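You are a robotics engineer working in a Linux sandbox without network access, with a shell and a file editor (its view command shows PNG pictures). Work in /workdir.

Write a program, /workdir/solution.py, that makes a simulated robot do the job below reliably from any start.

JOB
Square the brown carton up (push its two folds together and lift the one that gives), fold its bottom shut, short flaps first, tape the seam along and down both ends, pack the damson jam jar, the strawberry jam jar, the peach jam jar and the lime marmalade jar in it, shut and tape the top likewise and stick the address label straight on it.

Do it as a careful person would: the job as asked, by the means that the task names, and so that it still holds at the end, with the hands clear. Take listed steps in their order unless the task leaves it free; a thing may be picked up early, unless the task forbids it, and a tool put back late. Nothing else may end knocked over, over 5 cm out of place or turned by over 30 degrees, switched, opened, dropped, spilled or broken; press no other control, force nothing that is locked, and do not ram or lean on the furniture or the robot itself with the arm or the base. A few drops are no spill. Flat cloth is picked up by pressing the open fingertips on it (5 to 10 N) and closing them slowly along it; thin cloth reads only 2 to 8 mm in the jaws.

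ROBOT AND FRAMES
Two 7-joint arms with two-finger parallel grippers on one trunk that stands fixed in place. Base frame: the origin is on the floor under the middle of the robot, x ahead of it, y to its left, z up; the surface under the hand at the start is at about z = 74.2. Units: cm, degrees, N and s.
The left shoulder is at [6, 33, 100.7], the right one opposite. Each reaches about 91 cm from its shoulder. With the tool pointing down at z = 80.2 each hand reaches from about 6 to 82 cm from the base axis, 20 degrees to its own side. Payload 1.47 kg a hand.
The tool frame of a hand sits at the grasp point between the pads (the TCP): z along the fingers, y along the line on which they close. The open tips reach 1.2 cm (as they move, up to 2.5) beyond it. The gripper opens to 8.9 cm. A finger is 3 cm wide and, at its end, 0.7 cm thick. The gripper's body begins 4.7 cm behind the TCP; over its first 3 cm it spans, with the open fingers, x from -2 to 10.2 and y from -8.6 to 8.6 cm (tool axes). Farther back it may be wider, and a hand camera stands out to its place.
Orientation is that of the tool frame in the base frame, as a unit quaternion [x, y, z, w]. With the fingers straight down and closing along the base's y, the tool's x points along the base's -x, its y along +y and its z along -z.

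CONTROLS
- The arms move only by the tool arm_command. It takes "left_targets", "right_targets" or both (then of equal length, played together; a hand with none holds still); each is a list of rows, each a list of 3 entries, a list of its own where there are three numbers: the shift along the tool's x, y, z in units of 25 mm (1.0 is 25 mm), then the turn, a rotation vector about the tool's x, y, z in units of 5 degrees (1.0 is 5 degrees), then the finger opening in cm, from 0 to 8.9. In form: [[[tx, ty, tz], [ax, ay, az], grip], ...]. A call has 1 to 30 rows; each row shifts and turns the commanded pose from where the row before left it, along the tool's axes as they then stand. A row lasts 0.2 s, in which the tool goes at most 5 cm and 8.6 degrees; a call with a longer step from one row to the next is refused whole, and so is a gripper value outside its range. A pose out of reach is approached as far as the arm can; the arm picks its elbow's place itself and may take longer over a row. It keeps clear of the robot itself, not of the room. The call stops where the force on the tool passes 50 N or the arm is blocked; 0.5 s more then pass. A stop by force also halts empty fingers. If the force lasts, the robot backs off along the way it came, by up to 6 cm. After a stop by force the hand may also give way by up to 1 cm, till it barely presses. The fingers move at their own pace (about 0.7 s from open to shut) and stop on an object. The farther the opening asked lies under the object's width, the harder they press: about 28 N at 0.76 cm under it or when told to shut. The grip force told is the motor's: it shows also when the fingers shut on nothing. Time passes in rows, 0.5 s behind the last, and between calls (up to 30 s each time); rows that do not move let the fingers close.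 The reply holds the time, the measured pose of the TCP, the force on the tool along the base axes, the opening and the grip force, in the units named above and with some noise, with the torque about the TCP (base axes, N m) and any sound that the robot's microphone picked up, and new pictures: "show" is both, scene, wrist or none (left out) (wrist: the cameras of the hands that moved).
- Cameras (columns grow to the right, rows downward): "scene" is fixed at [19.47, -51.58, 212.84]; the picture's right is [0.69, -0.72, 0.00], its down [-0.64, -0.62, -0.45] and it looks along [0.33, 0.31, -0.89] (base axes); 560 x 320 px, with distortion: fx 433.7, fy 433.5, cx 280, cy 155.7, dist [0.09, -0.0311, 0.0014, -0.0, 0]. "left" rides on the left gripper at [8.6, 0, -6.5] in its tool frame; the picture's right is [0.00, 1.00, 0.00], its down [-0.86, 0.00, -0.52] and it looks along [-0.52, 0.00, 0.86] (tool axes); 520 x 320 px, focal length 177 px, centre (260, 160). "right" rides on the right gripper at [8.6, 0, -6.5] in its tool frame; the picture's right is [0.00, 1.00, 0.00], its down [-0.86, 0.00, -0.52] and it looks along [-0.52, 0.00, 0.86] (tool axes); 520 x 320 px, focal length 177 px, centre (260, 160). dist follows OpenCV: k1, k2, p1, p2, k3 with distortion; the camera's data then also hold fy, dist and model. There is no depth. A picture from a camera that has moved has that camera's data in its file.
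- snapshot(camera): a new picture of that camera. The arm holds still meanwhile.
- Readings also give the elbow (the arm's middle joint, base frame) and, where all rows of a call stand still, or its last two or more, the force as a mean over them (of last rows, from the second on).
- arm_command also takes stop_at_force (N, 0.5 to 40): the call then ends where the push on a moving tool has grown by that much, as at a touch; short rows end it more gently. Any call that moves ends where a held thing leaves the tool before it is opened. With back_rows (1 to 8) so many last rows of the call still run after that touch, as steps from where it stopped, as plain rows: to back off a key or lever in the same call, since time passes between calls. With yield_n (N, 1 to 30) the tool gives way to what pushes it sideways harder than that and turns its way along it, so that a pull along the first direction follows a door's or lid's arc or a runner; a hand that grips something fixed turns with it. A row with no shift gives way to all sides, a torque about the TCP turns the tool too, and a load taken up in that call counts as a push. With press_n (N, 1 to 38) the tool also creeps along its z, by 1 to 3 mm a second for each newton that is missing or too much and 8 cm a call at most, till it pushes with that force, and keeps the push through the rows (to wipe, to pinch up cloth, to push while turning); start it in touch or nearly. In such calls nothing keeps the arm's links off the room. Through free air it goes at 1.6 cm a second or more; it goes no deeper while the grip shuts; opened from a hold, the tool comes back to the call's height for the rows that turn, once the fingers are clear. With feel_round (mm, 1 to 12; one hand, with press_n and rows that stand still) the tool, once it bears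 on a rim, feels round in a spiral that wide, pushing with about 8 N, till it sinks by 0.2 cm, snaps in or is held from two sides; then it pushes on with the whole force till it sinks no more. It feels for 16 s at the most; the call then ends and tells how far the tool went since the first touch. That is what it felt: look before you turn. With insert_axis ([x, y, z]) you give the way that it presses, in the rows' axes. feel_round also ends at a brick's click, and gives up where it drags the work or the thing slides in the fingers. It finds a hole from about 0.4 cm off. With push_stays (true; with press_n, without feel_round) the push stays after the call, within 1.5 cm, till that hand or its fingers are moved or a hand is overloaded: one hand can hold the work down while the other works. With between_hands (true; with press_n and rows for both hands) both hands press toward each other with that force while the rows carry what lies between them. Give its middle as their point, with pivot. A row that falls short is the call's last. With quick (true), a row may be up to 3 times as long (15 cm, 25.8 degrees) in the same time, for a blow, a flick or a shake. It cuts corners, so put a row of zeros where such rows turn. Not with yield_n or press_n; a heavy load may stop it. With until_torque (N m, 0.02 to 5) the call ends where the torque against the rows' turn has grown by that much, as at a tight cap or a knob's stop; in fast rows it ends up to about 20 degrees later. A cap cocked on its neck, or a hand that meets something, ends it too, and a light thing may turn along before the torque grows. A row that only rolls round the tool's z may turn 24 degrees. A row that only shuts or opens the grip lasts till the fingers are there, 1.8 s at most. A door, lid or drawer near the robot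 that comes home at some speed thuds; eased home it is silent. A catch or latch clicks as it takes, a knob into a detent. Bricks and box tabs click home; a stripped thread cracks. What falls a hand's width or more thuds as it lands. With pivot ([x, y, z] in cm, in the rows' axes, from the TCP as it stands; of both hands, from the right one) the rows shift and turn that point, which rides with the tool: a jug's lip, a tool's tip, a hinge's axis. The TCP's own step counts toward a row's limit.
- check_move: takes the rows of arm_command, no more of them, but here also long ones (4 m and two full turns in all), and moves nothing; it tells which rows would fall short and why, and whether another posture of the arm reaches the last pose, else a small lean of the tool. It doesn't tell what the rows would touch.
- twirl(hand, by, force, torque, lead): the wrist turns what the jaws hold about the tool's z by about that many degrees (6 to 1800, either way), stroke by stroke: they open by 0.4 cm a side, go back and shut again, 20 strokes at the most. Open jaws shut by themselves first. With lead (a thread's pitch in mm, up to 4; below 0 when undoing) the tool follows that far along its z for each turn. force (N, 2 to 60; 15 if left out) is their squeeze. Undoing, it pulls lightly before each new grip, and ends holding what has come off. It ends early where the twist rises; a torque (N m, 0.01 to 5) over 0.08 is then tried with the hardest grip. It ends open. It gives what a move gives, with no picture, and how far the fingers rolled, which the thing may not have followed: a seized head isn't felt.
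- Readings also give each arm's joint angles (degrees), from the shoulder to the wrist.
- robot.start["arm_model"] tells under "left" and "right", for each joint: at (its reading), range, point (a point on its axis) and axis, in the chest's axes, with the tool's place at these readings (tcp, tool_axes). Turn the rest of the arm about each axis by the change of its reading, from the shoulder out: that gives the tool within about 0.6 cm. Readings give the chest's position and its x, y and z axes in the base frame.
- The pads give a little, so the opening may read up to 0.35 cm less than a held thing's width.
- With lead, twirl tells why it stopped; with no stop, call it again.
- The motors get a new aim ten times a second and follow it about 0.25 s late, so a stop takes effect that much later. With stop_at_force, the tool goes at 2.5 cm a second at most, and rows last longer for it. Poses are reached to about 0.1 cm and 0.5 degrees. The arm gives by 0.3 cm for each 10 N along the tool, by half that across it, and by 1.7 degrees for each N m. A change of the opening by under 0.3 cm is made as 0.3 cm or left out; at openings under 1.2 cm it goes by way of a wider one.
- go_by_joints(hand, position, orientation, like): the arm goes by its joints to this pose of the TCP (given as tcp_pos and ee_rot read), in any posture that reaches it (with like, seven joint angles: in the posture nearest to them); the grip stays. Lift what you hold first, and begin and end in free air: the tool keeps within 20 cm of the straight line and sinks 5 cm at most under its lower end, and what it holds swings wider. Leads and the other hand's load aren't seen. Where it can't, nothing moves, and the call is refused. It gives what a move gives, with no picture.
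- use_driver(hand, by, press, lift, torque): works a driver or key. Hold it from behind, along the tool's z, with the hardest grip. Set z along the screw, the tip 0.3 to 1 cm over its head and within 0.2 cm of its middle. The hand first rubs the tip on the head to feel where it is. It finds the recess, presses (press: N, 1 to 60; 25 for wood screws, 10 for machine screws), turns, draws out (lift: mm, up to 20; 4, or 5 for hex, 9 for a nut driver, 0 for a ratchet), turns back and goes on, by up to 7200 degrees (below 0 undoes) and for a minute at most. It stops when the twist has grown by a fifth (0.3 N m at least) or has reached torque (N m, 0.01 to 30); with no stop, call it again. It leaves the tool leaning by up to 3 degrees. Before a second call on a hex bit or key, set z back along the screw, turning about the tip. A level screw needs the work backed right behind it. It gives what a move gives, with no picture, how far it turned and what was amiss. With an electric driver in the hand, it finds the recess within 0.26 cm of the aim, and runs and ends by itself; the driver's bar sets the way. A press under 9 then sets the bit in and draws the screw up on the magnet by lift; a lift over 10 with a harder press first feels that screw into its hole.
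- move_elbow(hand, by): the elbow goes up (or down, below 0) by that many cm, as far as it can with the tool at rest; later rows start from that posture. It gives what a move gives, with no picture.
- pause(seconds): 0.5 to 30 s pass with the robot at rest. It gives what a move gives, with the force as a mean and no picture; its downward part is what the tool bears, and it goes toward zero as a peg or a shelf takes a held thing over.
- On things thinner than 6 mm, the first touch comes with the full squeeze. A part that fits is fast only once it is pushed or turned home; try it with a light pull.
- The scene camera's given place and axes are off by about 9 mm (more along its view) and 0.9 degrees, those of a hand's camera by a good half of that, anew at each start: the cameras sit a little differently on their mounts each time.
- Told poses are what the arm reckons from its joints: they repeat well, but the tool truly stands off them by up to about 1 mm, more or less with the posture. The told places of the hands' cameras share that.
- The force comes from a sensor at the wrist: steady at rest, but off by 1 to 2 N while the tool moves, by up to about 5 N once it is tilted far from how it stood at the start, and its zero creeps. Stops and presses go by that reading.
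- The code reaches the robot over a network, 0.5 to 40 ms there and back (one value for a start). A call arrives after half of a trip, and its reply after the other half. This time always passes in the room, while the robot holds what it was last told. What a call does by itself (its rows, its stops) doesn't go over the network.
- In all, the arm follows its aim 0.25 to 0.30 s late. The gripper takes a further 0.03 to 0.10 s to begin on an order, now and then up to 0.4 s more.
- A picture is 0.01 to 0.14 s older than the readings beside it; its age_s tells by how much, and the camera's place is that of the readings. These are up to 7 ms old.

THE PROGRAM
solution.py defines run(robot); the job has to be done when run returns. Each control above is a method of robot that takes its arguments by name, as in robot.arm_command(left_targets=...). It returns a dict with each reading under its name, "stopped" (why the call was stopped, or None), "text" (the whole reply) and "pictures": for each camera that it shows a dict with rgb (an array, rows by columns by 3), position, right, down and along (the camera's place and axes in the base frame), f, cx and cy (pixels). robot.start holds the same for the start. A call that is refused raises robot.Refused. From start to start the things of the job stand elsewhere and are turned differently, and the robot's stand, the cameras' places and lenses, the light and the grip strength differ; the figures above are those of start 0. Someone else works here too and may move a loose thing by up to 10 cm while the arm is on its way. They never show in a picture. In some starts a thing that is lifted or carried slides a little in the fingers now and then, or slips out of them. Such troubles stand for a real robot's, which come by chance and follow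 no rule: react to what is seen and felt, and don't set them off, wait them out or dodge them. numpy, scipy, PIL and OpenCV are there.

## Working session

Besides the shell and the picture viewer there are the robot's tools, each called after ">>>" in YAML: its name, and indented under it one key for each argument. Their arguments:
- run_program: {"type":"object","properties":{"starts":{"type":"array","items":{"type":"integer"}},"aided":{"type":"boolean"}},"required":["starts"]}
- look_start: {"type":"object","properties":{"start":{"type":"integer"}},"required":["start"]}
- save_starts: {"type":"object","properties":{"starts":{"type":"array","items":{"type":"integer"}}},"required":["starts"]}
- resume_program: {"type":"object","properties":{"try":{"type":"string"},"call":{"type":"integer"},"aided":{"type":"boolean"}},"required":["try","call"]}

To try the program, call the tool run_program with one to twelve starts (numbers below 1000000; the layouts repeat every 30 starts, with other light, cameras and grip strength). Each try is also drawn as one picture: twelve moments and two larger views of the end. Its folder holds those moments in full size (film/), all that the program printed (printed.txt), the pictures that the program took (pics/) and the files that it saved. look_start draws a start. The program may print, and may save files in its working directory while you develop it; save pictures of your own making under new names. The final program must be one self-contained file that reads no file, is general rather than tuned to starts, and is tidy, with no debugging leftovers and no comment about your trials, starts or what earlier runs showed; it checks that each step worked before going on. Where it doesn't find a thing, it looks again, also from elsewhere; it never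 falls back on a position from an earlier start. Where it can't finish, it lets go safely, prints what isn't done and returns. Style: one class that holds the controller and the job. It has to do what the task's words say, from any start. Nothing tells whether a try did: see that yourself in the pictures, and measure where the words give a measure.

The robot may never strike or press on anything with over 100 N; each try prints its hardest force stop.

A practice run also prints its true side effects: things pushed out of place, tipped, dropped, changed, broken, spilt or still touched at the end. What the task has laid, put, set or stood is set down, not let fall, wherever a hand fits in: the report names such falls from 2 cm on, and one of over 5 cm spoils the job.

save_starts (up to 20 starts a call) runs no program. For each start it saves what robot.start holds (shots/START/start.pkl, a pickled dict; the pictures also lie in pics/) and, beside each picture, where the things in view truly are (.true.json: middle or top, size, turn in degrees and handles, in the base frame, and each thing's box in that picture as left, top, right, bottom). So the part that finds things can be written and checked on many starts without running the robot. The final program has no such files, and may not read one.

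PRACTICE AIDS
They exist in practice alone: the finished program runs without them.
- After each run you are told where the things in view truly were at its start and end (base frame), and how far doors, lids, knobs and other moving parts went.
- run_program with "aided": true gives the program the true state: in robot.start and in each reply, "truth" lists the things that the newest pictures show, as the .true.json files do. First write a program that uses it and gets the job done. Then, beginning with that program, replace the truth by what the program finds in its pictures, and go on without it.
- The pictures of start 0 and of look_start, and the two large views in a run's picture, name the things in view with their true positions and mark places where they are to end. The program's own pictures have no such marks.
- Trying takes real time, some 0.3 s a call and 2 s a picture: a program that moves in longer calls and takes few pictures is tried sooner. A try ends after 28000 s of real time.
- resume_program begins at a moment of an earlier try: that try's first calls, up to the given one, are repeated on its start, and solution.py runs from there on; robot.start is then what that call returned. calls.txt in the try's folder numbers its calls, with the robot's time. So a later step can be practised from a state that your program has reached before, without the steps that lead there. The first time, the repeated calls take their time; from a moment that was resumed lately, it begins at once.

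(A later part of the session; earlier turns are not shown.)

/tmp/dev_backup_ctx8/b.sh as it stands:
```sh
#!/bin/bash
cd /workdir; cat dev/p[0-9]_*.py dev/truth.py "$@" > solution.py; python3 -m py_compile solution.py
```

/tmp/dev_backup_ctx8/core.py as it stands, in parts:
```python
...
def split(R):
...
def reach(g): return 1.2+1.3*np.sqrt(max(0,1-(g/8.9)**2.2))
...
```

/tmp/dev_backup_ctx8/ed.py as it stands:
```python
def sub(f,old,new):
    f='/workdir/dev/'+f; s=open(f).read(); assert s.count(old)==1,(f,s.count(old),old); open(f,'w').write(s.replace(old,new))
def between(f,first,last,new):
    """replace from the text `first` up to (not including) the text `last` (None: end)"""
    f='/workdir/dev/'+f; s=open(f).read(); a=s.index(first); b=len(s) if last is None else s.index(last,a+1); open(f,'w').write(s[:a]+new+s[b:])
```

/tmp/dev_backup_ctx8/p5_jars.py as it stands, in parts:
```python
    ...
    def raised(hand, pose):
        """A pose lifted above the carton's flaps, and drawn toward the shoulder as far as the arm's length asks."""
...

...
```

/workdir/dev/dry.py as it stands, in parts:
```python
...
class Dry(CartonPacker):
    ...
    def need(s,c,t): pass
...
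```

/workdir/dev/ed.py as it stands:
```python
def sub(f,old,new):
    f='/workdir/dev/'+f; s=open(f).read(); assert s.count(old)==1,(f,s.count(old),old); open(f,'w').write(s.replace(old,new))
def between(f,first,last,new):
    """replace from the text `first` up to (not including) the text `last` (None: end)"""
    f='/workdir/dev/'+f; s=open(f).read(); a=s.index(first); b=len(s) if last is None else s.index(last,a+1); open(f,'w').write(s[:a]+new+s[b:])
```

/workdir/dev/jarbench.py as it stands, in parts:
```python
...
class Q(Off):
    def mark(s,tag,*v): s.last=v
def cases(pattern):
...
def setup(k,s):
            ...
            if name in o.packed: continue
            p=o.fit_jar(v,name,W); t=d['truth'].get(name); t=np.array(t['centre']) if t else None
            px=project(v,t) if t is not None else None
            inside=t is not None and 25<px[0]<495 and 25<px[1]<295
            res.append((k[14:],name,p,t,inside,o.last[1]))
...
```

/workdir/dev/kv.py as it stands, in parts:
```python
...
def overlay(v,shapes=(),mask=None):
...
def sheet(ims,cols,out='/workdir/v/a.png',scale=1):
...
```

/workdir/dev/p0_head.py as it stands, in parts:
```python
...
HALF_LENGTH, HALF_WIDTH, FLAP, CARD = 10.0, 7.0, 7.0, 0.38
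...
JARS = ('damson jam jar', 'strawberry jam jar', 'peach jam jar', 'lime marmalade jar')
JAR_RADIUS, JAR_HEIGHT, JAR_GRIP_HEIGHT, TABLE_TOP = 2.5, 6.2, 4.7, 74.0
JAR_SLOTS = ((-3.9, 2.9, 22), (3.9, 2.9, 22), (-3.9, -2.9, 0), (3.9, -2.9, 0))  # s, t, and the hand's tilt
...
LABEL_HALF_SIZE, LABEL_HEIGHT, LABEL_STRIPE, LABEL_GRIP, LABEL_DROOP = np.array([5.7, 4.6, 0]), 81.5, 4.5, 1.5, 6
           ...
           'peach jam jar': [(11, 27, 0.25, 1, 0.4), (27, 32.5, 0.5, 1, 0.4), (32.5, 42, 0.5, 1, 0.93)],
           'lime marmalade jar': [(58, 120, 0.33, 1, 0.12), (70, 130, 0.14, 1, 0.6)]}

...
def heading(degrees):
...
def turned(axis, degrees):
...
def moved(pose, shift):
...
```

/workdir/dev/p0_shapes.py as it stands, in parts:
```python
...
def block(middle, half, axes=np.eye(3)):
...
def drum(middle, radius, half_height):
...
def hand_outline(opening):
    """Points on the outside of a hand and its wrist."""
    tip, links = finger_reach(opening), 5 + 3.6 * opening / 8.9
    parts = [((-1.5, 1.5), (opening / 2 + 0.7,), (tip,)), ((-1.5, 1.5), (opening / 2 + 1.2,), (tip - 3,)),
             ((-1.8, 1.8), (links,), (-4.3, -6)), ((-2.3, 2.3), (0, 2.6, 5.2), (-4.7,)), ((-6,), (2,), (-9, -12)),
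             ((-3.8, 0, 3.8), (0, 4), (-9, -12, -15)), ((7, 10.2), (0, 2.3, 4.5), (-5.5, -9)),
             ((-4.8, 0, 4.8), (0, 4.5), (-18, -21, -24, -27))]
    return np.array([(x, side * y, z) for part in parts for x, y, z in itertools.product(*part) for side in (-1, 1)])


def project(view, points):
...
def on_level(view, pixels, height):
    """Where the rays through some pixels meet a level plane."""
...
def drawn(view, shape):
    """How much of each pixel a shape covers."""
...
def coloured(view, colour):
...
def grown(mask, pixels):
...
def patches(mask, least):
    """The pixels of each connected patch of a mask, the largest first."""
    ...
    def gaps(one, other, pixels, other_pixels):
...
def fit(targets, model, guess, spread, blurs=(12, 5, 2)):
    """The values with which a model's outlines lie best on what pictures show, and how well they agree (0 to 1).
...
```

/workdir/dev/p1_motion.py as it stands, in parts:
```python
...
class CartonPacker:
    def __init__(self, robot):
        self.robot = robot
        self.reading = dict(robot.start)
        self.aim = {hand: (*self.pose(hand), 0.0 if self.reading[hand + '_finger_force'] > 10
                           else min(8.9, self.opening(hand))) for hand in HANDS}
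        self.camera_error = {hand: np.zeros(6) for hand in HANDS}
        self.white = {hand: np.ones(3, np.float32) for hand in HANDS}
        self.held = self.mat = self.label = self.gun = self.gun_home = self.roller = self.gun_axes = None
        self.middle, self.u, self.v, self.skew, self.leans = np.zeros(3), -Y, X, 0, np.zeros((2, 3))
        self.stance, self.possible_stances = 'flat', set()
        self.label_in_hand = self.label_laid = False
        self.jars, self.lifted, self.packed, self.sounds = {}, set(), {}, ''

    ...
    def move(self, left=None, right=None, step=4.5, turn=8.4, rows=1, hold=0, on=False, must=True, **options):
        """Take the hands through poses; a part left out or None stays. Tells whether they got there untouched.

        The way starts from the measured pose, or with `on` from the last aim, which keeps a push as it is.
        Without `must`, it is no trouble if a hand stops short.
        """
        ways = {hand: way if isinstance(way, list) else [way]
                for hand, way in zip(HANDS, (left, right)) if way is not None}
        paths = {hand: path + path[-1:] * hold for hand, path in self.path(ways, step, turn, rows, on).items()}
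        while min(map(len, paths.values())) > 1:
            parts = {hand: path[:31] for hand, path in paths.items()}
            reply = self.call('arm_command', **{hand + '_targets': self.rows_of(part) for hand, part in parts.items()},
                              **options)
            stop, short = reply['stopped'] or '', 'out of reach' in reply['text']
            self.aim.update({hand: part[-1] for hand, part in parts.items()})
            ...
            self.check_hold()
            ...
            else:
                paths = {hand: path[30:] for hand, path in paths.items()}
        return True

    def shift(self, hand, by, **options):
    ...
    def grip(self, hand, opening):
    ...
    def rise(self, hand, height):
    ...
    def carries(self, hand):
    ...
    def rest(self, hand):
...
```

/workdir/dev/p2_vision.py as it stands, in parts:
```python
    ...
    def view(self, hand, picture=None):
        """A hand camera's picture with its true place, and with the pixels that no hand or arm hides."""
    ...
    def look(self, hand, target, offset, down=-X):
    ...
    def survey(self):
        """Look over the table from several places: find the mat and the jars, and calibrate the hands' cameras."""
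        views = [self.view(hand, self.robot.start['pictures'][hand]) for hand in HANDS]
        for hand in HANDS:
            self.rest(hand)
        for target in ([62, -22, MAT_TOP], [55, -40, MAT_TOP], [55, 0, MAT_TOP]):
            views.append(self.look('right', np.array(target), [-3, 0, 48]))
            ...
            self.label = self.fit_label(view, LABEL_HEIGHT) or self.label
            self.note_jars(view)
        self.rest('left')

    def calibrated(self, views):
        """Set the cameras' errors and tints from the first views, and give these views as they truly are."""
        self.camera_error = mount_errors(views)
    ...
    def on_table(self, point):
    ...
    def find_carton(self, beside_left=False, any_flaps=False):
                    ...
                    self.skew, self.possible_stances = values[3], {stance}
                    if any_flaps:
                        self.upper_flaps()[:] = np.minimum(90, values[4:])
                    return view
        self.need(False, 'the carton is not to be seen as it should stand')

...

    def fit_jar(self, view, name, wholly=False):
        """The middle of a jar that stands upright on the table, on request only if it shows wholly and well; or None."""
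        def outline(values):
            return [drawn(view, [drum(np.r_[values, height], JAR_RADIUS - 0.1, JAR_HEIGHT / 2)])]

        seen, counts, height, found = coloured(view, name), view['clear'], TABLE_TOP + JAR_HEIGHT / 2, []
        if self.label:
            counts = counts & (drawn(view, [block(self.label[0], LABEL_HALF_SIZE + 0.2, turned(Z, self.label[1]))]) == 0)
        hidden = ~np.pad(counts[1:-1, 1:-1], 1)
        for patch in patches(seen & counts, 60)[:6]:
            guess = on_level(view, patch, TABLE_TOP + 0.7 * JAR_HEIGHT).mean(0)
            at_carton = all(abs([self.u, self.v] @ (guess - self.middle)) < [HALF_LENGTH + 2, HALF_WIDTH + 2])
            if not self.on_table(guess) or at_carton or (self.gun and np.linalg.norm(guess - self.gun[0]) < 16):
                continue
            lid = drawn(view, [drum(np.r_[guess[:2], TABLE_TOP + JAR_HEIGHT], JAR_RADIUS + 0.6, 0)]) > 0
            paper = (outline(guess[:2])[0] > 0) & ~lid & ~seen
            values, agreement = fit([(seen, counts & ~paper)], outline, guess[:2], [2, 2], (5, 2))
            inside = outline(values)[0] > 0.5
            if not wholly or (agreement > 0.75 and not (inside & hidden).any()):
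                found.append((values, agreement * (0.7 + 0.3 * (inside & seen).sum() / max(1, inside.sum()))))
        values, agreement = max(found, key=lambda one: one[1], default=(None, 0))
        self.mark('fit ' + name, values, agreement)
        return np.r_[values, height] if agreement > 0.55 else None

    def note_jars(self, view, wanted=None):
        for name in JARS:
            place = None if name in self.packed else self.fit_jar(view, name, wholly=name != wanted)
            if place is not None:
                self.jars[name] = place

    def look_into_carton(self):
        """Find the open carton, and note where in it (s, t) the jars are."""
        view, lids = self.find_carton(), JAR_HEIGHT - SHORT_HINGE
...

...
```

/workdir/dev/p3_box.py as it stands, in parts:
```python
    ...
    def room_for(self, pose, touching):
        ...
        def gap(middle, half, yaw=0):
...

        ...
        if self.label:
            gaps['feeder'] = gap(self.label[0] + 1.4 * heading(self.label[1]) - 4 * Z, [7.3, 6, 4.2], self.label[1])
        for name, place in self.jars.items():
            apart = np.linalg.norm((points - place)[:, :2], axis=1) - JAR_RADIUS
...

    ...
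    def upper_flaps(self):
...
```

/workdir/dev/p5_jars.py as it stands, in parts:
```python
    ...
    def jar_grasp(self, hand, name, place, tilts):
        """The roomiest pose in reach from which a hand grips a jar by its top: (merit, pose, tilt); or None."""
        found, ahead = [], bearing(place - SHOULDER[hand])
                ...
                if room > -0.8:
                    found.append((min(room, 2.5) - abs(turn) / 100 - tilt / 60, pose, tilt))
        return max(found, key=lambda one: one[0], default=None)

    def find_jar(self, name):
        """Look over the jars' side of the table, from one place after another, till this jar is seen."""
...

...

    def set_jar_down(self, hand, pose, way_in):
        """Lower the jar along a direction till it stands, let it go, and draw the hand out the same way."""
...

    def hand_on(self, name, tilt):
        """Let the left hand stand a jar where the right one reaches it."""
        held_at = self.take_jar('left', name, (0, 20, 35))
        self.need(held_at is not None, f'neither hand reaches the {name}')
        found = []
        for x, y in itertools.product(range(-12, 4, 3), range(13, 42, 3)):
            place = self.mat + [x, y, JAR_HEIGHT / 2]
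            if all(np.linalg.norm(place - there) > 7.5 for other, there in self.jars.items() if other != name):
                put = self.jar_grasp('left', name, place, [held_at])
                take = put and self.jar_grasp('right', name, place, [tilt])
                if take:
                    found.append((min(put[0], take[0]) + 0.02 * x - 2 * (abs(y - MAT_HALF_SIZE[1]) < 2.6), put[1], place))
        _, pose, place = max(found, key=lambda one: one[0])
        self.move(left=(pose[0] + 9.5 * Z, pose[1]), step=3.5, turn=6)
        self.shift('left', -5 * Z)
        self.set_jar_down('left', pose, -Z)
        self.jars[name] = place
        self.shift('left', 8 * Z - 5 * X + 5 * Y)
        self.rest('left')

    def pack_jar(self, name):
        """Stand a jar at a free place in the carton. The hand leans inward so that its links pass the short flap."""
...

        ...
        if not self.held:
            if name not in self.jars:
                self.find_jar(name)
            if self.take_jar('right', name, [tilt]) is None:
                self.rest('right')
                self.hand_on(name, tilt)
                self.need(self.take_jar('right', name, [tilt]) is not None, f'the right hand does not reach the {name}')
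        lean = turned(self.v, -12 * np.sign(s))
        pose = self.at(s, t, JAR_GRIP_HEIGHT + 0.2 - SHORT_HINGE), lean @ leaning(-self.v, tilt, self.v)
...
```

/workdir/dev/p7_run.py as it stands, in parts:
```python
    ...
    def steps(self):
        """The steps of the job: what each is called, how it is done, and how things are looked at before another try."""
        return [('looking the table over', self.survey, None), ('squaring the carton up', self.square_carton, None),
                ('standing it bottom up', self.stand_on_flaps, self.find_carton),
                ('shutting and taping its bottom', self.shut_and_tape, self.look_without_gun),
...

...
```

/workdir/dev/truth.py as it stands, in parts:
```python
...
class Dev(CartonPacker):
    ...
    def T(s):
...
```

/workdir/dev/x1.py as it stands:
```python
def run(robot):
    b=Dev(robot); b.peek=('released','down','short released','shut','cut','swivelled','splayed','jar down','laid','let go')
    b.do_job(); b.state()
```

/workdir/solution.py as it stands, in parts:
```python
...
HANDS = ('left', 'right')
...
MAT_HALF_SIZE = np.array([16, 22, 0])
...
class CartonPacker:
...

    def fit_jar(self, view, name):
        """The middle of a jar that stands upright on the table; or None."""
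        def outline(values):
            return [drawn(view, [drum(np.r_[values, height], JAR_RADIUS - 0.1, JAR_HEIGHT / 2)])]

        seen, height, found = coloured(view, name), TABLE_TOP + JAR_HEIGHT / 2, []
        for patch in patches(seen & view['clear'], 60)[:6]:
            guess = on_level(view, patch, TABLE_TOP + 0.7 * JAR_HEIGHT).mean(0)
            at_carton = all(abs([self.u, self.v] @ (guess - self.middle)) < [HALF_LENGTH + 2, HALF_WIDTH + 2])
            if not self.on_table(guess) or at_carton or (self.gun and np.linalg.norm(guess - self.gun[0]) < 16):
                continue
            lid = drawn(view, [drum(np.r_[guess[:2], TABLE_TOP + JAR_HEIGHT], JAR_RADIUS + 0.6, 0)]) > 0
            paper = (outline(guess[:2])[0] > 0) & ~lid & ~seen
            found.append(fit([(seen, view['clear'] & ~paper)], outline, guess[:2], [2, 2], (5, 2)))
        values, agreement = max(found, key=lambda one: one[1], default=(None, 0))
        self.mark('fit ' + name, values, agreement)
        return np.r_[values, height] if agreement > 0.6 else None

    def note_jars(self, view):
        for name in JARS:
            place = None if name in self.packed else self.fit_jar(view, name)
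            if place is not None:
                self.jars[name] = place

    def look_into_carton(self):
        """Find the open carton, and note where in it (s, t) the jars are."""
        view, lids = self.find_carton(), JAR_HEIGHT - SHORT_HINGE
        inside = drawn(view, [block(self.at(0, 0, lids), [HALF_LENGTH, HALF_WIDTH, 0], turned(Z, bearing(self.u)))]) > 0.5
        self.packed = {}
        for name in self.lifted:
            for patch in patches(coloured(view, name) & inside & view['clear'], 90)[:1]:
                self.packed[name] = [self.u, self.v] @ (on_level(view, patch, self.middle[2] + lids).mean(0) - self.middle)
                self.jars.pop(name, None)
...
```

View /workdir/v/a.png

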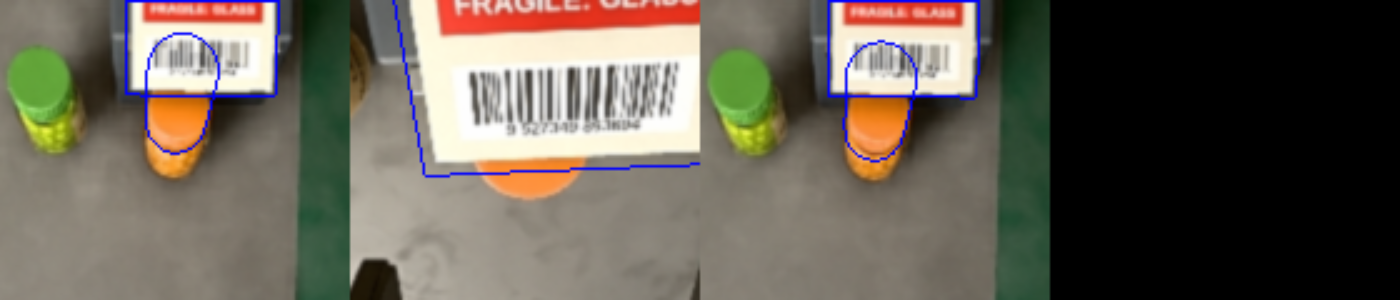

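```bash
cd /workdir && cat > /tmp/e4.py <<'E'
exec(open('/workdir/dev/ed.py').read())
between('p2_vision.py',"    def fit_jar(","    def look_into_carton(",'''    def fit_jar(self, view, name, wholly=False):
        """The middle of a jar that stands upright on the table, on request only if it shows wholly and well; or None."""
        def part(values, top, bottom):
            return drawn(view, [drum(np.r_[values, TABLE_TOP + (top + bottom) / 2], JAR_RADIUS - 0.1, (top - bottom) / 2)])

        def outline(values):
            """The lid has the jar's colour, and the glass under it may have."""
            return [np.maximum(part(values, JAR_HEIGHT, JAR_HEIGHT - 1), part(values, JAR_HEIGHT, 0) * (0.15 + 0.7 * seen))]

        seen, counts, found = coloured(view, name), view['clear'], []
        if self.label:
            counts = counts & (drawn(view, [block(self.label[0], LABEL_HALF_SIZE + 0.2, turned(Z, self.label[1]))]) == 0)
        hidden = ~np.pad(counts[1:-1, 1:-1], 1)
        for patch in patches(seen & counts, 60)[:6]:
            guess = on_level(view, patch, TABLE_TOP + 0.8 * JAR_HEIGHT).mean(0)
            at_carton = all(abs([self.u, self.v] @ (guess - self.middle)) < [HALF_LENGTH + 2, HALF_WIDTH + 2])
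            if self.on_table(guess) and not at_carton and not (self.gun and np.linalg.norm(guess - self.gun[0]) < 16):
                values, agreement = fit([(seen, counts)], outline, guess[:2], [2, 2], (5, 2))
                whole = agreement > 0.8 and not (hidden & (outline(values)[0] > 0.5)).any()
                if whole or (agreement > 0.6 and not wholly):
                    found.append((whole + agreement, np.r_[values, TABLE_TOP + JAR_HEIGHT / 2]))
        merit, place = max(found, key=lambda one: one[0], default=(0, None))
        self.mark('fit ' + name, place, merit)
        return place

    def note_jars(self, view):
        for name in JARS:
            place = None if name in self.packed else self.fit_jar(view, name, wholly=name in self.jars)
            if place is not None:
                self.jars[name] = place

''')
E
python3 /tmp/e4.py;  python3 dev/jarbench.py '06[3-6]*'; echo; python3 dev/jarbench.py '06[3-6]*' w | grep -v miss
```

```text
168 fits 149 err pct [ 0.3   0.8  30.49 47.89]
miss  063_start66/k285_right.pkl lime  [59.  13.5 77.1] 0.00
miss  065_start61/k259_right.pkl lime  [57.2  4.9 77.1] 0.00
WRONG 065_start61/k273_right.pkl peach [42.88  5.15 77.1 ] [43.5  6.2 77.1] 0.98
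miss  065_start61/k273_right.pkl lime  [57.2  4.9 77.1] 0.00
miss  065_start66/k269_right.pkl peach [49.2 11.  77.2] 0.00
miss  065_start66/k298_right.pkl lime  [59.  13.5 77.1] 0.00
miss  065_start73/k276_right.pkl straw [60.1  1.7 77.1] 0.00
miss  065_start73/k305_left.pkl lime  [69.1  6.  77.1] 0.00
miss  065_start75/k264_right.pkl straw [51.   5.3 77.1] 0.00
WRONG 066_start63/k275_right.pkl lime  [ 68.4  -10.65  77.1 ] [47.4 21.1 77.1] 0.94
WRONG 066_start63/k289_right.pkl lime  [ 73.07 -19.32  77.1 ] [47.4 21.1 77.1] 0.92
miss  066_start63/k306_left.pkl lime  [47.4 21.1 77.1] 0.00
WRONG 066_start63/k320_right.pkl lime  [76.53 -3.06 77.1 ] [47.4 21.1 77.1] 1.97
WRONG 066_start64/k312_right.pkl straw [52.7  15.01 77.1 ] [52.5 13.9 77.1] 1.84
miss  066_start64/k312_right.pkl peach [61.1 10.5 77.1] 0.00
WRONG 066_start64/k312_right.pkl lime  [65.92 24.41 77.1 ] [66.8 24.  77.1] 1.90
WRONG 066_start64/k341_left.pkl lime  [66.66 22.94 77.1 ] [66.8 24.  77.1] 1.86
WRONG 066_start64/k353_left.pkl peach [65.97 14.22 77.1 ] [64.9 14.4 77.1] 0.94
WRONG 066_start64/k357_left.pkl peach [67.06 44.67 77.1 ] [64.9 14.4 77.1] 0.97
WRONG 066_start64/k357_left.pkl lime  [66.91 23.1  77.1 ] [66.8 24.  77.1] 1.83
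WRONG 066_start64/k367_left.pkl peach [65.92 14.27 77.1 ] [64.9 14.4 77.1] 0.94
WRONG 066_start64/k371_left.pkl peach [67.06 44.92 77.1 ] [64.9 14.4 77.1] 0.97
WRONG 066_start64/k385_left.pkl peach [67.1  45.03 77.1 ] [64.9 14.4 77.1] 0.97
miss  066_start68/k257_right.pkl straw [52.7  3.6 77.1] 0.00
miss  066_start72/k267_right.pkl straw [55.7  6.3 77.1] 0.00
miss  066_start72/k267_right.pkl lime  [58.2 15.3 77.1] 0.00

168 fits 105 err pct [ 0.28  0.73  0.96 37.85]
WRONG 066_start63/k320_right.pkl lime  [76.53 -3.06 77.1 ] [47.4 21.1 77.1] 1.97
WRONG 066_start64/k312_right.pkl straw [52.7  15.01 77.1 ] [52.5 13.9 77.1] 1.84
WRONG 066_start64/k312_right.pkl lime  [65.92 24.41 77.1 ] [66.8 24.  77.1] 1.90
WRONG 066_start64/k341_left.pkl lime  [66.66 22.94 77.1 ] [66.8 24.  77.1] 1.86
WRONG 066_start64/k357_left.pkl lime  [66.91 23.1  77.1 ] [66.8 24.  77.1] 1.83
```

```bash
cd /workdir && cat > /tmp/e5.py <<'E'
exec(open('/workdir/dev/ed.py').read())
sub('p2_vision.py',"""                whole = agreement > 0.8 and not (hidden & (outline(values)[0] > 0.5)).any()
""","""                inside = outline(values)[0] > 0.5
                agreement *= grown(inside, 2)[tuple(np.int32(patch).T[::-1])].mean() * min(1, 0.3 + counts[inside].mean())
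                whole = agreement > 0.8 and not (hidden & inside).any()
""")
E
python3 /tmp/e5.py;  python3 dev/jarbench.py '06[3-6]*' | grep -v miss;  cat > /tmp/sh2.py <<'E'
exec(open('/workdir/dev/jarbench.py').read().split("if __name__")[0])
ims=[]
for a in sys.argv[1:]:
    key,name=a.split(':'); name=[j for j in JARS if j.startswith(name)][0]
    for k,s in cases(key.split('/')[0]):
        if key not in k: continue
        o,v,d=setup(k,s); p=o.fit_jar(v,name); t=np.array(d['truth'][name]['centre'])
        im=overlay(v,[[drum(p,2.4,3.1)]] if p is not None else [])
        for m,col in ((coloured(v,name),(0,255,255)),(drawn(v,[drum(t,2.4,3.1)])>0.5,(255,255,0))):
            cs,_=cv2.findContours(m.astype(np.uint8),cv2.RETR_LIST,cv2.CHAIN_APPROX_NONE); cv2.drawContours(im,cs,-1,col,1)
        c=project(v,p if p is not None else t).astype(int); x=np.clip(c[0]-70,0,380); y=np.clip(c[1]-60,0,200); ims.append(im[y:y+120,x:x+140])
sheet(ims,4,scale=2.5)
E
python3 /tmp/sh2.py 066_start64/k341:lime 066_start64/k312:straw 066_start64/k353:peach 066_start64/k357:peach
```

```text
168 fits 148 err pct [ 0.3   0.81 30.49 47.89]
WRONG 065_start61/k273_right.pkl peach [42.88  5.15 77.1 ] [43.5  6.2 77.1] 0.98
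WRONG 066_start63/k275_right.pkl lime  [ 68.4  -10.65  77.1 ] [47.4 21.1 77.1] 0.94
WRONG 066_start63/k289_right.pkl lime  [ 73.07 -19.32  77.1 ] [47.4 21.1 77.1] 0.92
WRONG 066_start63/k320_right.pkl lime  [76.53 -3.06 77.1 ] [47.4 21.1 77.1] 1.97
WRONG 066_start64/k312_right.pkl straw [52.7  15.01 77.1 ] [52.5 13.9 77.1] 1.84
WRONG 066_start64/k312_right.pkl lime  [65.92 24.41 77.1 ] [66.8 24.  77.1] 1.90
WRONG 066_start64/k341_left.pkl lime  [66.66 22.94 77.1 ] [66.8 24.  77.1] 1.86
WRONG 066_start64/k353_left.pkl peach [65.97 14.22 77.1 ] [64.9 14.4 77.1] 0.80
WRONG 066_start64/k357_left.pkl peach [67.06 44.67 77.1 ] [64.9 14.4 77.1] 0.97
WRONG 066_start64/k357_left.pkl lime  [66.91 23.1  77.1 ] [66.8 24.  77.1] 1.83
WRONG 066_start64/k367_left.pkl peach [65.92 14.27 77.1 ] [64.9 14.4 77.1] 0.84
WRONG 066_start64/k371_left.pkl peach [67.06 44.92 77.1 ] [64.9 14.4 77.1] 0.97
WRONG 066_start64/k385_left.pkl peach [67.1  45.03 77.1 ] [64.9 14.4 77.1] 0.97
```

View /workdir/v/a.png

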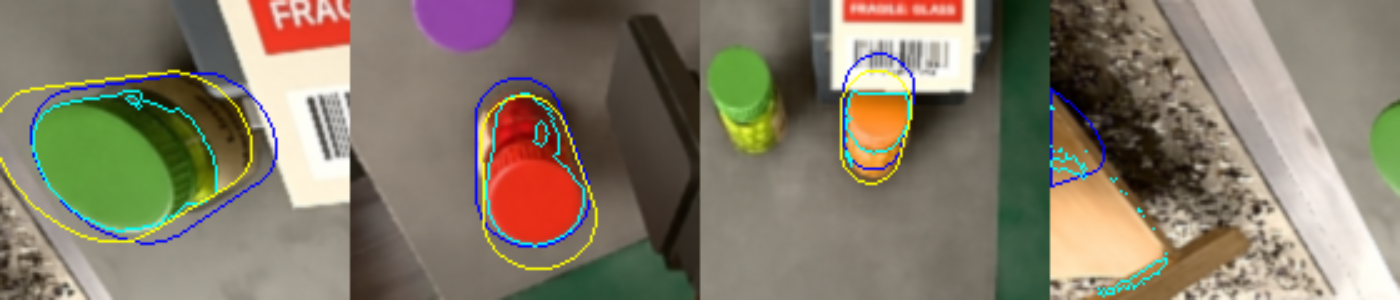

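```bash
cd /workdir && cat > /tmp/e6.py <<'E'
exec(open('/workdir/dev/ed.py').read())
between('p2_vision.py',"    def fit_jar(","    def look_into_carton(",'''    def fit_jar(self, view, name):
        """The middle of a jar that stands upright on the table, in full view but for the label's overhang; or None."""
        def outline(values):
            """The lid has the jar's colour, and the glass under it may have."""
            lid = drum(np.r_[values, TABLE_TOP + JAR_HEIGHT - 0.5], LID_RADIUS, 0.5)
            jar = drum(np.r_[values, TABLE_TOP + JAR_HEIGHT / 2], LID_RADIUS, JAR_HEIGHT / 2)
            return [np.maximum(drawn(view, [lid]), drawn(view, [jar]) * (0.3 + 0.5 * seen))]

        seen, counts, found = coloured(view, name), view['clear'], []
        hidden = ~np.pad(counts[1:-1, 1:-1], 1)
        if self.label:
            counts = counts & (drawn(view, [block(self.label[0], LABEL_HALF_SIZE + 0.2, turned(Z, self.label[1]))]) == 0)
        for patch in patches(seen & counts, 60)[:6]:
            guess = on_level(view, patch, TABLE_TOP + 0.8 * JAR_HEIGHT).mean(0)
            at_carton = all(abs([self.u, self.v] @ (guess - self.middle)) < [HALF_LENGTH + 2, HALF_WIDTH + 2])
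            if self.on_table(guess) and not at_carton and not (self.gun and np.linalg.norm(guess - self.gun[0]) < 16):
                values, agreement = fit([(seen, counts)], outline, guess[:2], [2, 2], (5, 2))
                inside = outline(values)[0] > 0.5
                if (inside & hidden).sum() < 0.01 * inside.sum():
                    found.append((agreement * grown(inside, 3)[tuple(np.int32(patch).T[::-1])].mean(), values))
        agreement, values = max(found, key=lambda one: one[0], default=(0, None))
        self.mark('fit ' + name, values, agreement)
        return np.r_[values, TABLE_TOP + JAR_HEIGHT / 2] if agreement > 0.7 else None

    def note_jars(self, view):
        """Note the places of the jars that a picture shows, and give their names."""
        places = {name: self.fit_jar(view, name) for name in JARS if name not in self.packed}
        places = {name: place for name, place in places.items() if place is not None}
        self.jars.update(places)
        return list(places)

''')
sub('p0_head.py',"JAR_RADIUS, JAR_HEIGHT, JAR_GRIP_HEIGHT, TABLE_TOP = 2.5, 6.2, 4.7, 74.0","JAR_RADIUS, LID_RADIUS, JAR_HEIGHT, JAR_GRIP_HEIGHT, TABLE_TOP = 2.5, 2.1, 6.2, 4.7, 74.0")
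sub('p0_head.py',"'lime marmalade jar': [(58, 120, 0.33, 1, 0.12)","'lime marmalade jar': [(58, 120, 0.33, 1, 0.28)")
E
python3 /tmp/e6.py; sed -i "s/p=o.fit_jar(v,name,W);/p=o.fit_jar(v,name);/; s/inside=t is not None and 25<px\[0\]<495 and 25<px\[1\]<295/inside=t is not None and 170<px[0]<350 and 60<px[1]<215/" dev/jarbench.py;  for r in 2.0 2.1 2.2; do sed -i "s/= 2.5, 2.[0-9], 6.2/= 2.5, $r, 6.2/" dev/p0_head.py; python3 dev/jarbench.py '06[3-6]*'; done
```

```text
168 fits 125 err pct [0.14 0.33 0.45 0.78]
miss  065_start73/k276_right.pkl lime  [69.1  6.  77.1] 0.00
miss  065_start79/k278_right.pkl straw [65.4 10.8 77.1] 0.00
miss  066_start63/k306_left.pkl lime  [47.4 21.1 77.1] 0.34
miss  066_start64/k357_left.pkl peach [64.9 14.4 77.1] 0.47
miss  066_start64/k371_left.pkl peach [64.9 14.4 77.1] 0.46
miss  066_start64/k385_left.pkl peach [64.9 14.4 77.1] 0.37
168 fits 125 err pct [0.15 0.41 0.51 0.87]
miss  065_start73/k276_right.pkl lime  [69.1  6.  77.1] 0.00
miss  065_start79/k278_right.pkl straw [65.4 10.8 77.1] 0.00
miss  066_start63/k306_left.pkl lime  [47.4 21.1 77.1] 0.32
miss  066_start64/k357_left.pkl peach [64.9 14.4 77.1] 0.42
miss  066_start64/k371_left.pkl peach [64.9 14.4 77.1] 0.42
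miss  066_start64/k385_left.pkl peach [64.9 14.4 77.1] 0.33
168 fits 125 err pct [0.17 0.48 0.6  0.95]
miss  065_start73/k276_right.pkl lime  [69.1  6.  77.1] 0.00
miss  065_start79/k278_right.pkl straw [65.4 10.8 77.1] 0.00
miss  066_start63/k306_left.pkl lime  [47.4 21.1 77.1] 0.31
WRONG 066_start64/k312_right.pkl straw [52.65 14.84 77.1 ] [52.5 13.9 77.1] 0.92
miss  066_start64/k357_left.pkl peach [64.9 14.4 77.1] 0.38
miss  066_start64/k371_left.pkl peach [64.9 14.4 77.1] 0.38
miss  066_start64/k385_left.pkl peach [64.9 14.4 77.1] 0.30
```

```bash
cd /workdir && sed -i "s/= 2.5, 2.[0-9], 6.2/= 2.5, 2.0, 6.2/" dev/p0_head.py && cat > /tmp/e7.py <<'E'
exec(open('/workdir/dev/ed.py').read())
sub('p0_shapes.py',"((-1.5, 1.5), (opening / 2 + 1.2,), (tip - 3,)),","((-1.5, 1.5), (opening / 2 + 1.2,), tip - np.arange(1.5, 6, 1.5)),")
sub('p3_box.py',"""            gaps['feeder'] = gap(self.label[0] + 1.4 * heading(self.label[1]) - 4 * Z, [7.3, 6, 4.2], self.label[1])
""","""            gaps['feeder'] = gap(self.label[0] + 2.6 * heading(self.label[1]) - 4 * Z, [5.9, 6, 4.2], self.label[1])
            gaps['label'] = gap(self.label[0] + 0.8 * Z, LABEL_HALF_SIZE + [0.5, 0.5, 1.4], self.label[1])
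""")
between('p5_jars.py',"    def find_jar(","    def set_jar_down(",'''    def find_jars(self, names):
        """Look over the jars' side of the table, from one place after another, till these jars' places are known."""
        for hand, ahead, left, back in (('left', -6, 34, 8), ('left', 4, 40, 16), ('right', -6, 14, 8), ('left', -8, 26, 20),
                                        ('right', -4, -22, 8)):
            if set(names) - set(self.jars):
                self.note_jars(self.look(hand, self.mat + [ahead, left, 0], [-back, 0, 38]))
                self.rest(hand)
        for name in names:
            self.need(name in self.jars, f'the {name} is not to be seen standing on the table')

    def sight_jar(self, hand, name):
        """Look where a jar is now, from where the hand is or else from nearby. Gives how far it is from where it was."""
        before = self.jars.pop(name)
        self.note_jars(self.view(hand))
        for offset in ([-15, 0, 26], [-8, 10, 33], [-8, -10, 33]):
            if name not in self.jars:
                self.rise(hand, 97)
                self.note_jars(self.look(hand, before, offset))
        self.need(name in self.jars, f'the {name} is not where it was')
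        return self.jars[name] - before

    def take_jar(self, hand, name, tilts):
        """Grip a jar and lift it over the others. Gives the hand's tilt; or None if the jar is out of its reach."""
        for _ in range(5):
            grasp = self.jar_grasp(hand, name, self.jars[name], tilts)
            if grasp is None:
                return None
            pose, fingers = grasp[1], grasp[1][1][:, 2]
            self.rise(hand, 99)
            self.move(**{hand: [self.raised(hand, moved(pose, -10 * fingers), 99), moved(pose, -10 * fingers)]})
            off = self.sight_jar(hand, name)
            if np.linalg.norm(off) < 1.5:
                break
        pose, place = moved(pose, off), self.jars.pop(name)
        self.move(**{hand: [moved(pose, -10 * fingers), moved(pose, -4.5 * fingers)]})
        self.need(self.move(**{hand: pose}, stop_at_force=6), f'the fingers came down on the {name}')
        self.need(3.5 < self.grip(hand, 0) < 5.5, f'the fingers missed the {name}')
        self.mark('jar gripped')
        self.held = hand, name
        self.lifted.add(name)
        if self.label and all(abs((place - self.label[0]) @ turned(Z, self.label[1]))[:2] < LABEL_HALF_SIZE[:2] + JAR_RADIUS):
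            self.shift(hand, 0.3 * Z - 3.5 * heading(self.label[1]), step=1)
        self.shift(hand, 9.5 * Z, step=3)
        return grasp[2]

''')
sub('p5_jars.py',"""        held_at = self.take_jar('left', name, (0, 20, 35))
        self.need(held_at is not None, f'neither hand reaches the {name}')
""","""        held_at = self.take_jar('left', name, (0, 20, 35, 48))
        if held_at is None:
            del self.jars[name]
        self.need(held_at is not None, f'neither hand reaches the {name}')
""")
sub('p5_jars.py',"""        _, pose, place = max(found""","""        self.need(found, f'there is no free place for the {name} that both hands reach')
        _, pose, place = max(found""")
sub('p5_jars.py',"""            if name not in self.jars:
                self.find_jar(name)
""","""            self.find_jars([name])
""")
sub('p2_vision.py','''        """Note the places of the jars that a picture shows, and give their names."""
        places = {name: self.fit_jar(view, name) for name in JARS if name not in self.packed}
        places = {name: place for name, place in places.items() if place is not None}
        self.jars.update(places)
        return list(places)
''','''        for name in JARS:
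            place = None if name in self.packed else self.fit_jar(view, name)
            if place is not None:
                self.jars[name] = place
''')
sub('p2_vision.py',"""            self.note_jars(view)
        self.rest('left')
""","""            self.note_jars(view)
        self.rest('left')
        self.rest('right')
        self.find_jars(JARS)
""")
sub('p2_vision.py',"""                    if any_flaps:
                        self.upper_flaps()[:] = np.minimum(90, values[4:])
""","""                    if any_flaps:
                        self.upper_flaps()[:] = 90 if min(values[5:]) > 70 else np.minimum(90, values[4:])
""")
sub('p7_run.py',"""('standing it bottom up', self.stand_on_flaps, self.find_carton),""","""('standing it bottom up', self.stand_on_flaps, self.find_carton),""")
E
python3 /tmp/e7.py; sed -n 1,60p dev/dry.py | cut -c1-220
```

```text
"""Kinematic dry run: dry.py [starts...]; prints reach, joint and clearance trouble per step."""
import glob,sys,pickle,json,os
src=''.join(open(f).read() for f in sorted(glob.glob('/workdir/dev/p[0-9]_*.py'))); exec(src); exec(open('/workdir/dev/kin.py').read())
np.set_printoptions(precision=1,suppress=True,linewidth=200)
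def grid(xs,ys,zs): return np.array(np.meshgrid(xs,ys,zs)).reshape(3,-1).T
def hand_points(w):
    r=finger_reach(w); L=5+3.6*w/8.9
    return np.vstack([grid([-1.5,1.5],[-w/2-.7,w/2+.7],[r]),grid([-1.5,1.5],[-w/2-1.2,w/2+1.2],[r-3]),grid([-1.8,1.8],[-L,L],[-4.3,-6]),grid([-2.3,2.3],[-5.2,0,5.2],[-4.7]),
      grid([-3.75,3.75],[-4,0,4],[-9,-14]),grid([7,10.2],[-4.5,0,4.5],[-5.5,-9]),grid([-6],[-2,2],[-9,-12])])
def box_sd(P,c,half,yaw=0):
    q=np.abs((P-c)@turned(Z,yaw))-half; return np.linalg.norm(np.maximum(q,0),axis=1)+np.minimum(q.max(1),0)
def cyl_sd(P,c,r,h):
    q=np.c_[np.linalg.norm((P-c)[:,:2],axis=1)-r,np.abs(P[:,2]-c[2])-h]; return np.linalg.norm(np.maximum(q,0),axis=1)+np.minimum(q.max(1),0)
class Fake:
    class Refused(Exception): pass
    def __init__(s,k):
        s.k=k; s.start=pickle.load(open(f'/workdir/shots/{k}/start.pkl','rb')); s.T={}
        for f in glob.glob(f'/workdir/shots/{k}/pics/*.true.json'): s.T.update({t['name']:t for t in json.load(open(f))['things']})
        s.arm={h:Arm(s.start['arm_model'][h],np.array(s.start['chest position']),np.array(s.start['chest axes'])) for h in HANDS}
        s.q={h:s.arm[h].q0.copy() for h in HANDS}; s.cmd={h:s.arm[h].fk(s.q[h])[:2] for h in HANDS}; s.w={h:8.88 for h in HANDS}; s.worst={}; s.calls=0; s.time=0
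        s.jars={n:np.array(s.T[n]['centre']) for n in JARS if n in s.T}; s.mat=None; s.gun=None
    def note(s,key,v):
        if v<s.worst.get(key,1e9): s.worst[key]=v
    def cloud(s,h):
        p,R,P,A=s.arm[h].fk(s.q[h]); H=p+hand_points(s.w[h])@R.T
        links=np.vstack([np.linspace(P[1],P[3],6),np.linspace(P[3],P[4],8),np.linspace(P[4],P[6],3),np.linspace(P[6],p-14*R[:,2],3)])
        if h=='right' and s.gun is not None and s.w[h]==0:
            G=np.vstack([[[9.3+5.35*cos(a),-2.7+5.35*sin(a),z] for a in range(0,360,30) for z in (-2.6,0,3.2)],grid([19.3],[2.1,4.5],[-2.6,3.2]),grid([-10,-6],[-1,1],[-1.2,1.8])]); H=np.vstack([H,p+G@(R@s.gun).T])
        return np.vstack([H,links]),np.r_[np.zeros(len(H)),np.full(len(links),4.8)]
    def check(s,hands):
        C={h:s.cloud(h) for h in HANDS}
        for h in hands:
            p,R=s.cmd[h]; a=h[0].upper(); P,r=C[h]; q=np.degrees(s.q[h]); lo,hi=np.degrees(s.arm[h].lo),np.degrees(s.arm[h].hi)
            s.note(a+' reach',reach_left_over(h,(p,R))-2); s.note(a+' near',np.linalg.norm(p-24.7*R[:,2]-SHOULDER[h])-21.5)
            for j in range(7): s.note(a+' J%d'%(j+1),min(q[j]-lo[j],hi[j]-q[j])/5-(5 if j in (0,2,4) else 2 if j==6 else 1))
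            s.note(a+' torso',(box_sd(P,np.array([-18,0,100]),[8.5,9,60])-r).min()-3.5)
            if s.mat is None: continue
            on=P[:,0]>s.mat[0]-18-r
            if on.any(): s.note(a+' table',(P[on,2]-r[on]).min()-74+0.7)
            for n,c in s.jars.items(): s.note(a+' '+n.split()[0],(cyl_sd(P,c,2.5,3.1)-r).min()-1.0)
            l=s.T.get('address label')
            if l: s.note(a+' feeder',(box_sd(P,np.array(l['centre'])+[1,0,-3.7],[6.7,5.5,3.8])-r).min()-1.0)
            s.note(a+' board',(((P-s.mat-[18,0,0])@[-0.73,0,0.68])-r).min()-1); s.note(a+' stand',(box_sd(P,s.mat+[33,45,8],[15,25,10])-r).min()-1)
        D=np.linalg.norm(C['left'][0][:,None]-C['right'][0][None],axis=2)-C['left'][1][:,None]-C['right'][1][None]; s.note('arms',D.min()-1.5)
        if os.environ.get('PAIR') and D.min()<1.5: i,j=np.unravel_index(D.argmin(),D.shape); print(i,len(D),j,D.shape[1],C['left'][0][i],C['right'][0][j],D.min())
    def reply(s):
        r=dict(stopped=None,text='',pictures={}); s.calls+=1
        for h in HANDS:
            r.update({h+'_tcp_pos':s.cmd[h][0],h+'_ee_rot':Rotation.from_matrix(s.cmd[h][1]).as_quat(),h+'_gripper_width':s.w[h],h+'_contact_force':np.zeros(3),h+'_torque':np.zeros(3),h+'_joint angles':np.degrees(s.q[h])
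        return r
    def arm_command(s,**kw):
        if 'stop_at_force' in kw and s.b.stance=='flat': kw={k:[[[x*0.28 for x in r[0]],r[1],r[2]] for r in v] if 'targets' in k else v for k,v in kw.items()}
        T={h:kw[h+'_targets'] for h in HANDS if h+'_targets' in kw}; n=len(next(iter(T.values()))); s.time+=0.2*n+0.5
        for i in range(n):
            for h in T:
                t,a,w=T[h][i]; p,R=s.cmd[h]; assert np.linalg.norm(t)<=2.0001 and (np.linalg.norm(a)*5<=8.6 or np.hypot(a[0],a[1])<1e-6),(t,a); assert 0<=w<=8.9
                s.cmd[h]=p+R@np.array(t)*2.5,R@cv2.Rodrigues(np.radians(np.array(a)*5))[0]; s.w[h]=w
                if h=='right' and w>0: s.gun=None
                s.q[h],e=s.arm[h].ik(*s.cmd[h],s.q[h],iters=12,center=0.15); s.note(h[0].upper()+' ik',(0.02-e)*30)
            if i%2 or i==n-1: s.check(T)
```

```bash
cd /workdir && cat > /tmp/e8.py <<'E'
exec(open('/workdir/dev/ed.py').read())
sub('p2_vision.py',"""        self.rest('left')
        self.rest('right')
        self.find_jars(JARS)
""","""        for hand in HANDS:
            self.rest(hand)
""")
sub('p2_vision.py',"""        views = [self.view(hand, self.robot.start['pictures'][hand]) for hand in HANDS]
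""","""        self.camera_error = {hand: np.zeros(6) for hand in HANDS}
        self.white = {hand: np.ones(3, np.float32) for hand in HANDS}
        views = [self.view(hand, self.robot.start['pictures'][hand]) for hand in HANDS]
""")
sub('p1_motion.py',"""        self.camera_error = {hand: np.zeros(6) for hand in HANDS}
        self.white = {hand: np.ones(3, np.float32) for hand in HANDS}
""","""        self.camera_error = self.white = None
""")
sub('p7_run.py',"""self.survey, None), ('squaring the carton up', self.square_carton, None),
""","""self.survey, None), ('finding the jars', lambda: self.find_jars(JARS), None),
                ('squaring the carton up', self.square_carton, None),
""")
between('p5_jars.py',"    def hand_on(","    def pack_jar(",'''    def hand_on(self, name, tilt):
        """Let the left hand stand its jar where the right one reaches it."""
        found, held_at = [], np.degrees(np.arccos(min(1, -self.aim['left'][1][2, 2])))
        for x, y in itertools.product(range(-12, 4, 3), range(13, 42, 3)):
            place = self.mat + [x, y, JAR_HEIGHT / 2]
            if all(np.linalg.norm(place - there) > 7.5 for there in self.jars.values()):
                put = self.jar_grasp('left', name, place, [held_at])
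                take = put and self.jar_grasp('right', name, place, [tilt])
                if take:
                    found.append((min(put[0], take[0]) + 0.02 * x - 2 * (abs(y - MAT_HALF_SIZE[1]) < 2.6), put[1], place))
        self.need(found, f'there is no free place for the {name} that both hands reach')
        _, pose, place = max(found, key=lambda one: one[0])
        self.move(left=(pose[0] + 9.5 * Z, pose[1]), step=3.5, turn=6)
        self.shift('left', -5 * Z)
        self.set_jar_down('left', pose, -Z)
        self.jars[name] = place
        self.rest('left')

''')
sub('p5_jars.py',"""            if self.take_jar('right', name, [tilt]) is None:
                self.rest('right')
                self.hand_on(name, tilt)
                self.need(self.take_jar('right', name, [tilt]) is not None, f'the right hand does not reach the {name}')
""","""            if not self.take_jar('right', name, [tilt]):
                self.rest('right')
                self.take_jar('left', name, (0, 20, 35, 48))
        if self.carries('left'):
            self.hand_on(name, tilt)
            self.take_jar('right', name, [tilt])
        self.jars.pop(name, None)
        self.need(self.held, f'the {name} is out of reach')
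""")
sub('p5_jars.py',"""Gives the hand's tilt; or None if the jar is out of its reach.\"\"\"""","""Tells whether it was within the hand's reach.\"\"\"""")
sub('p5_jars.py',"""            if grasp is None:
                return None
""","""            if grasp is None:
                return False
""")
sub('p5_jars.py',"        return grasp[2]\n","        return True\n")
sub('p5_jars.py',"(merit, pose, tilt); or None","(merit, pose); or None")
sub('p5_jars.py',"- tilt / 60, pose, tilt))","- tilt / 60, pose))")
E
python3 /tmp/e8.py; dev/b.sh dev/x1.py; python3 -m pyflakes solution.py 2>/dev/null | head
```

```text
(no output)
```

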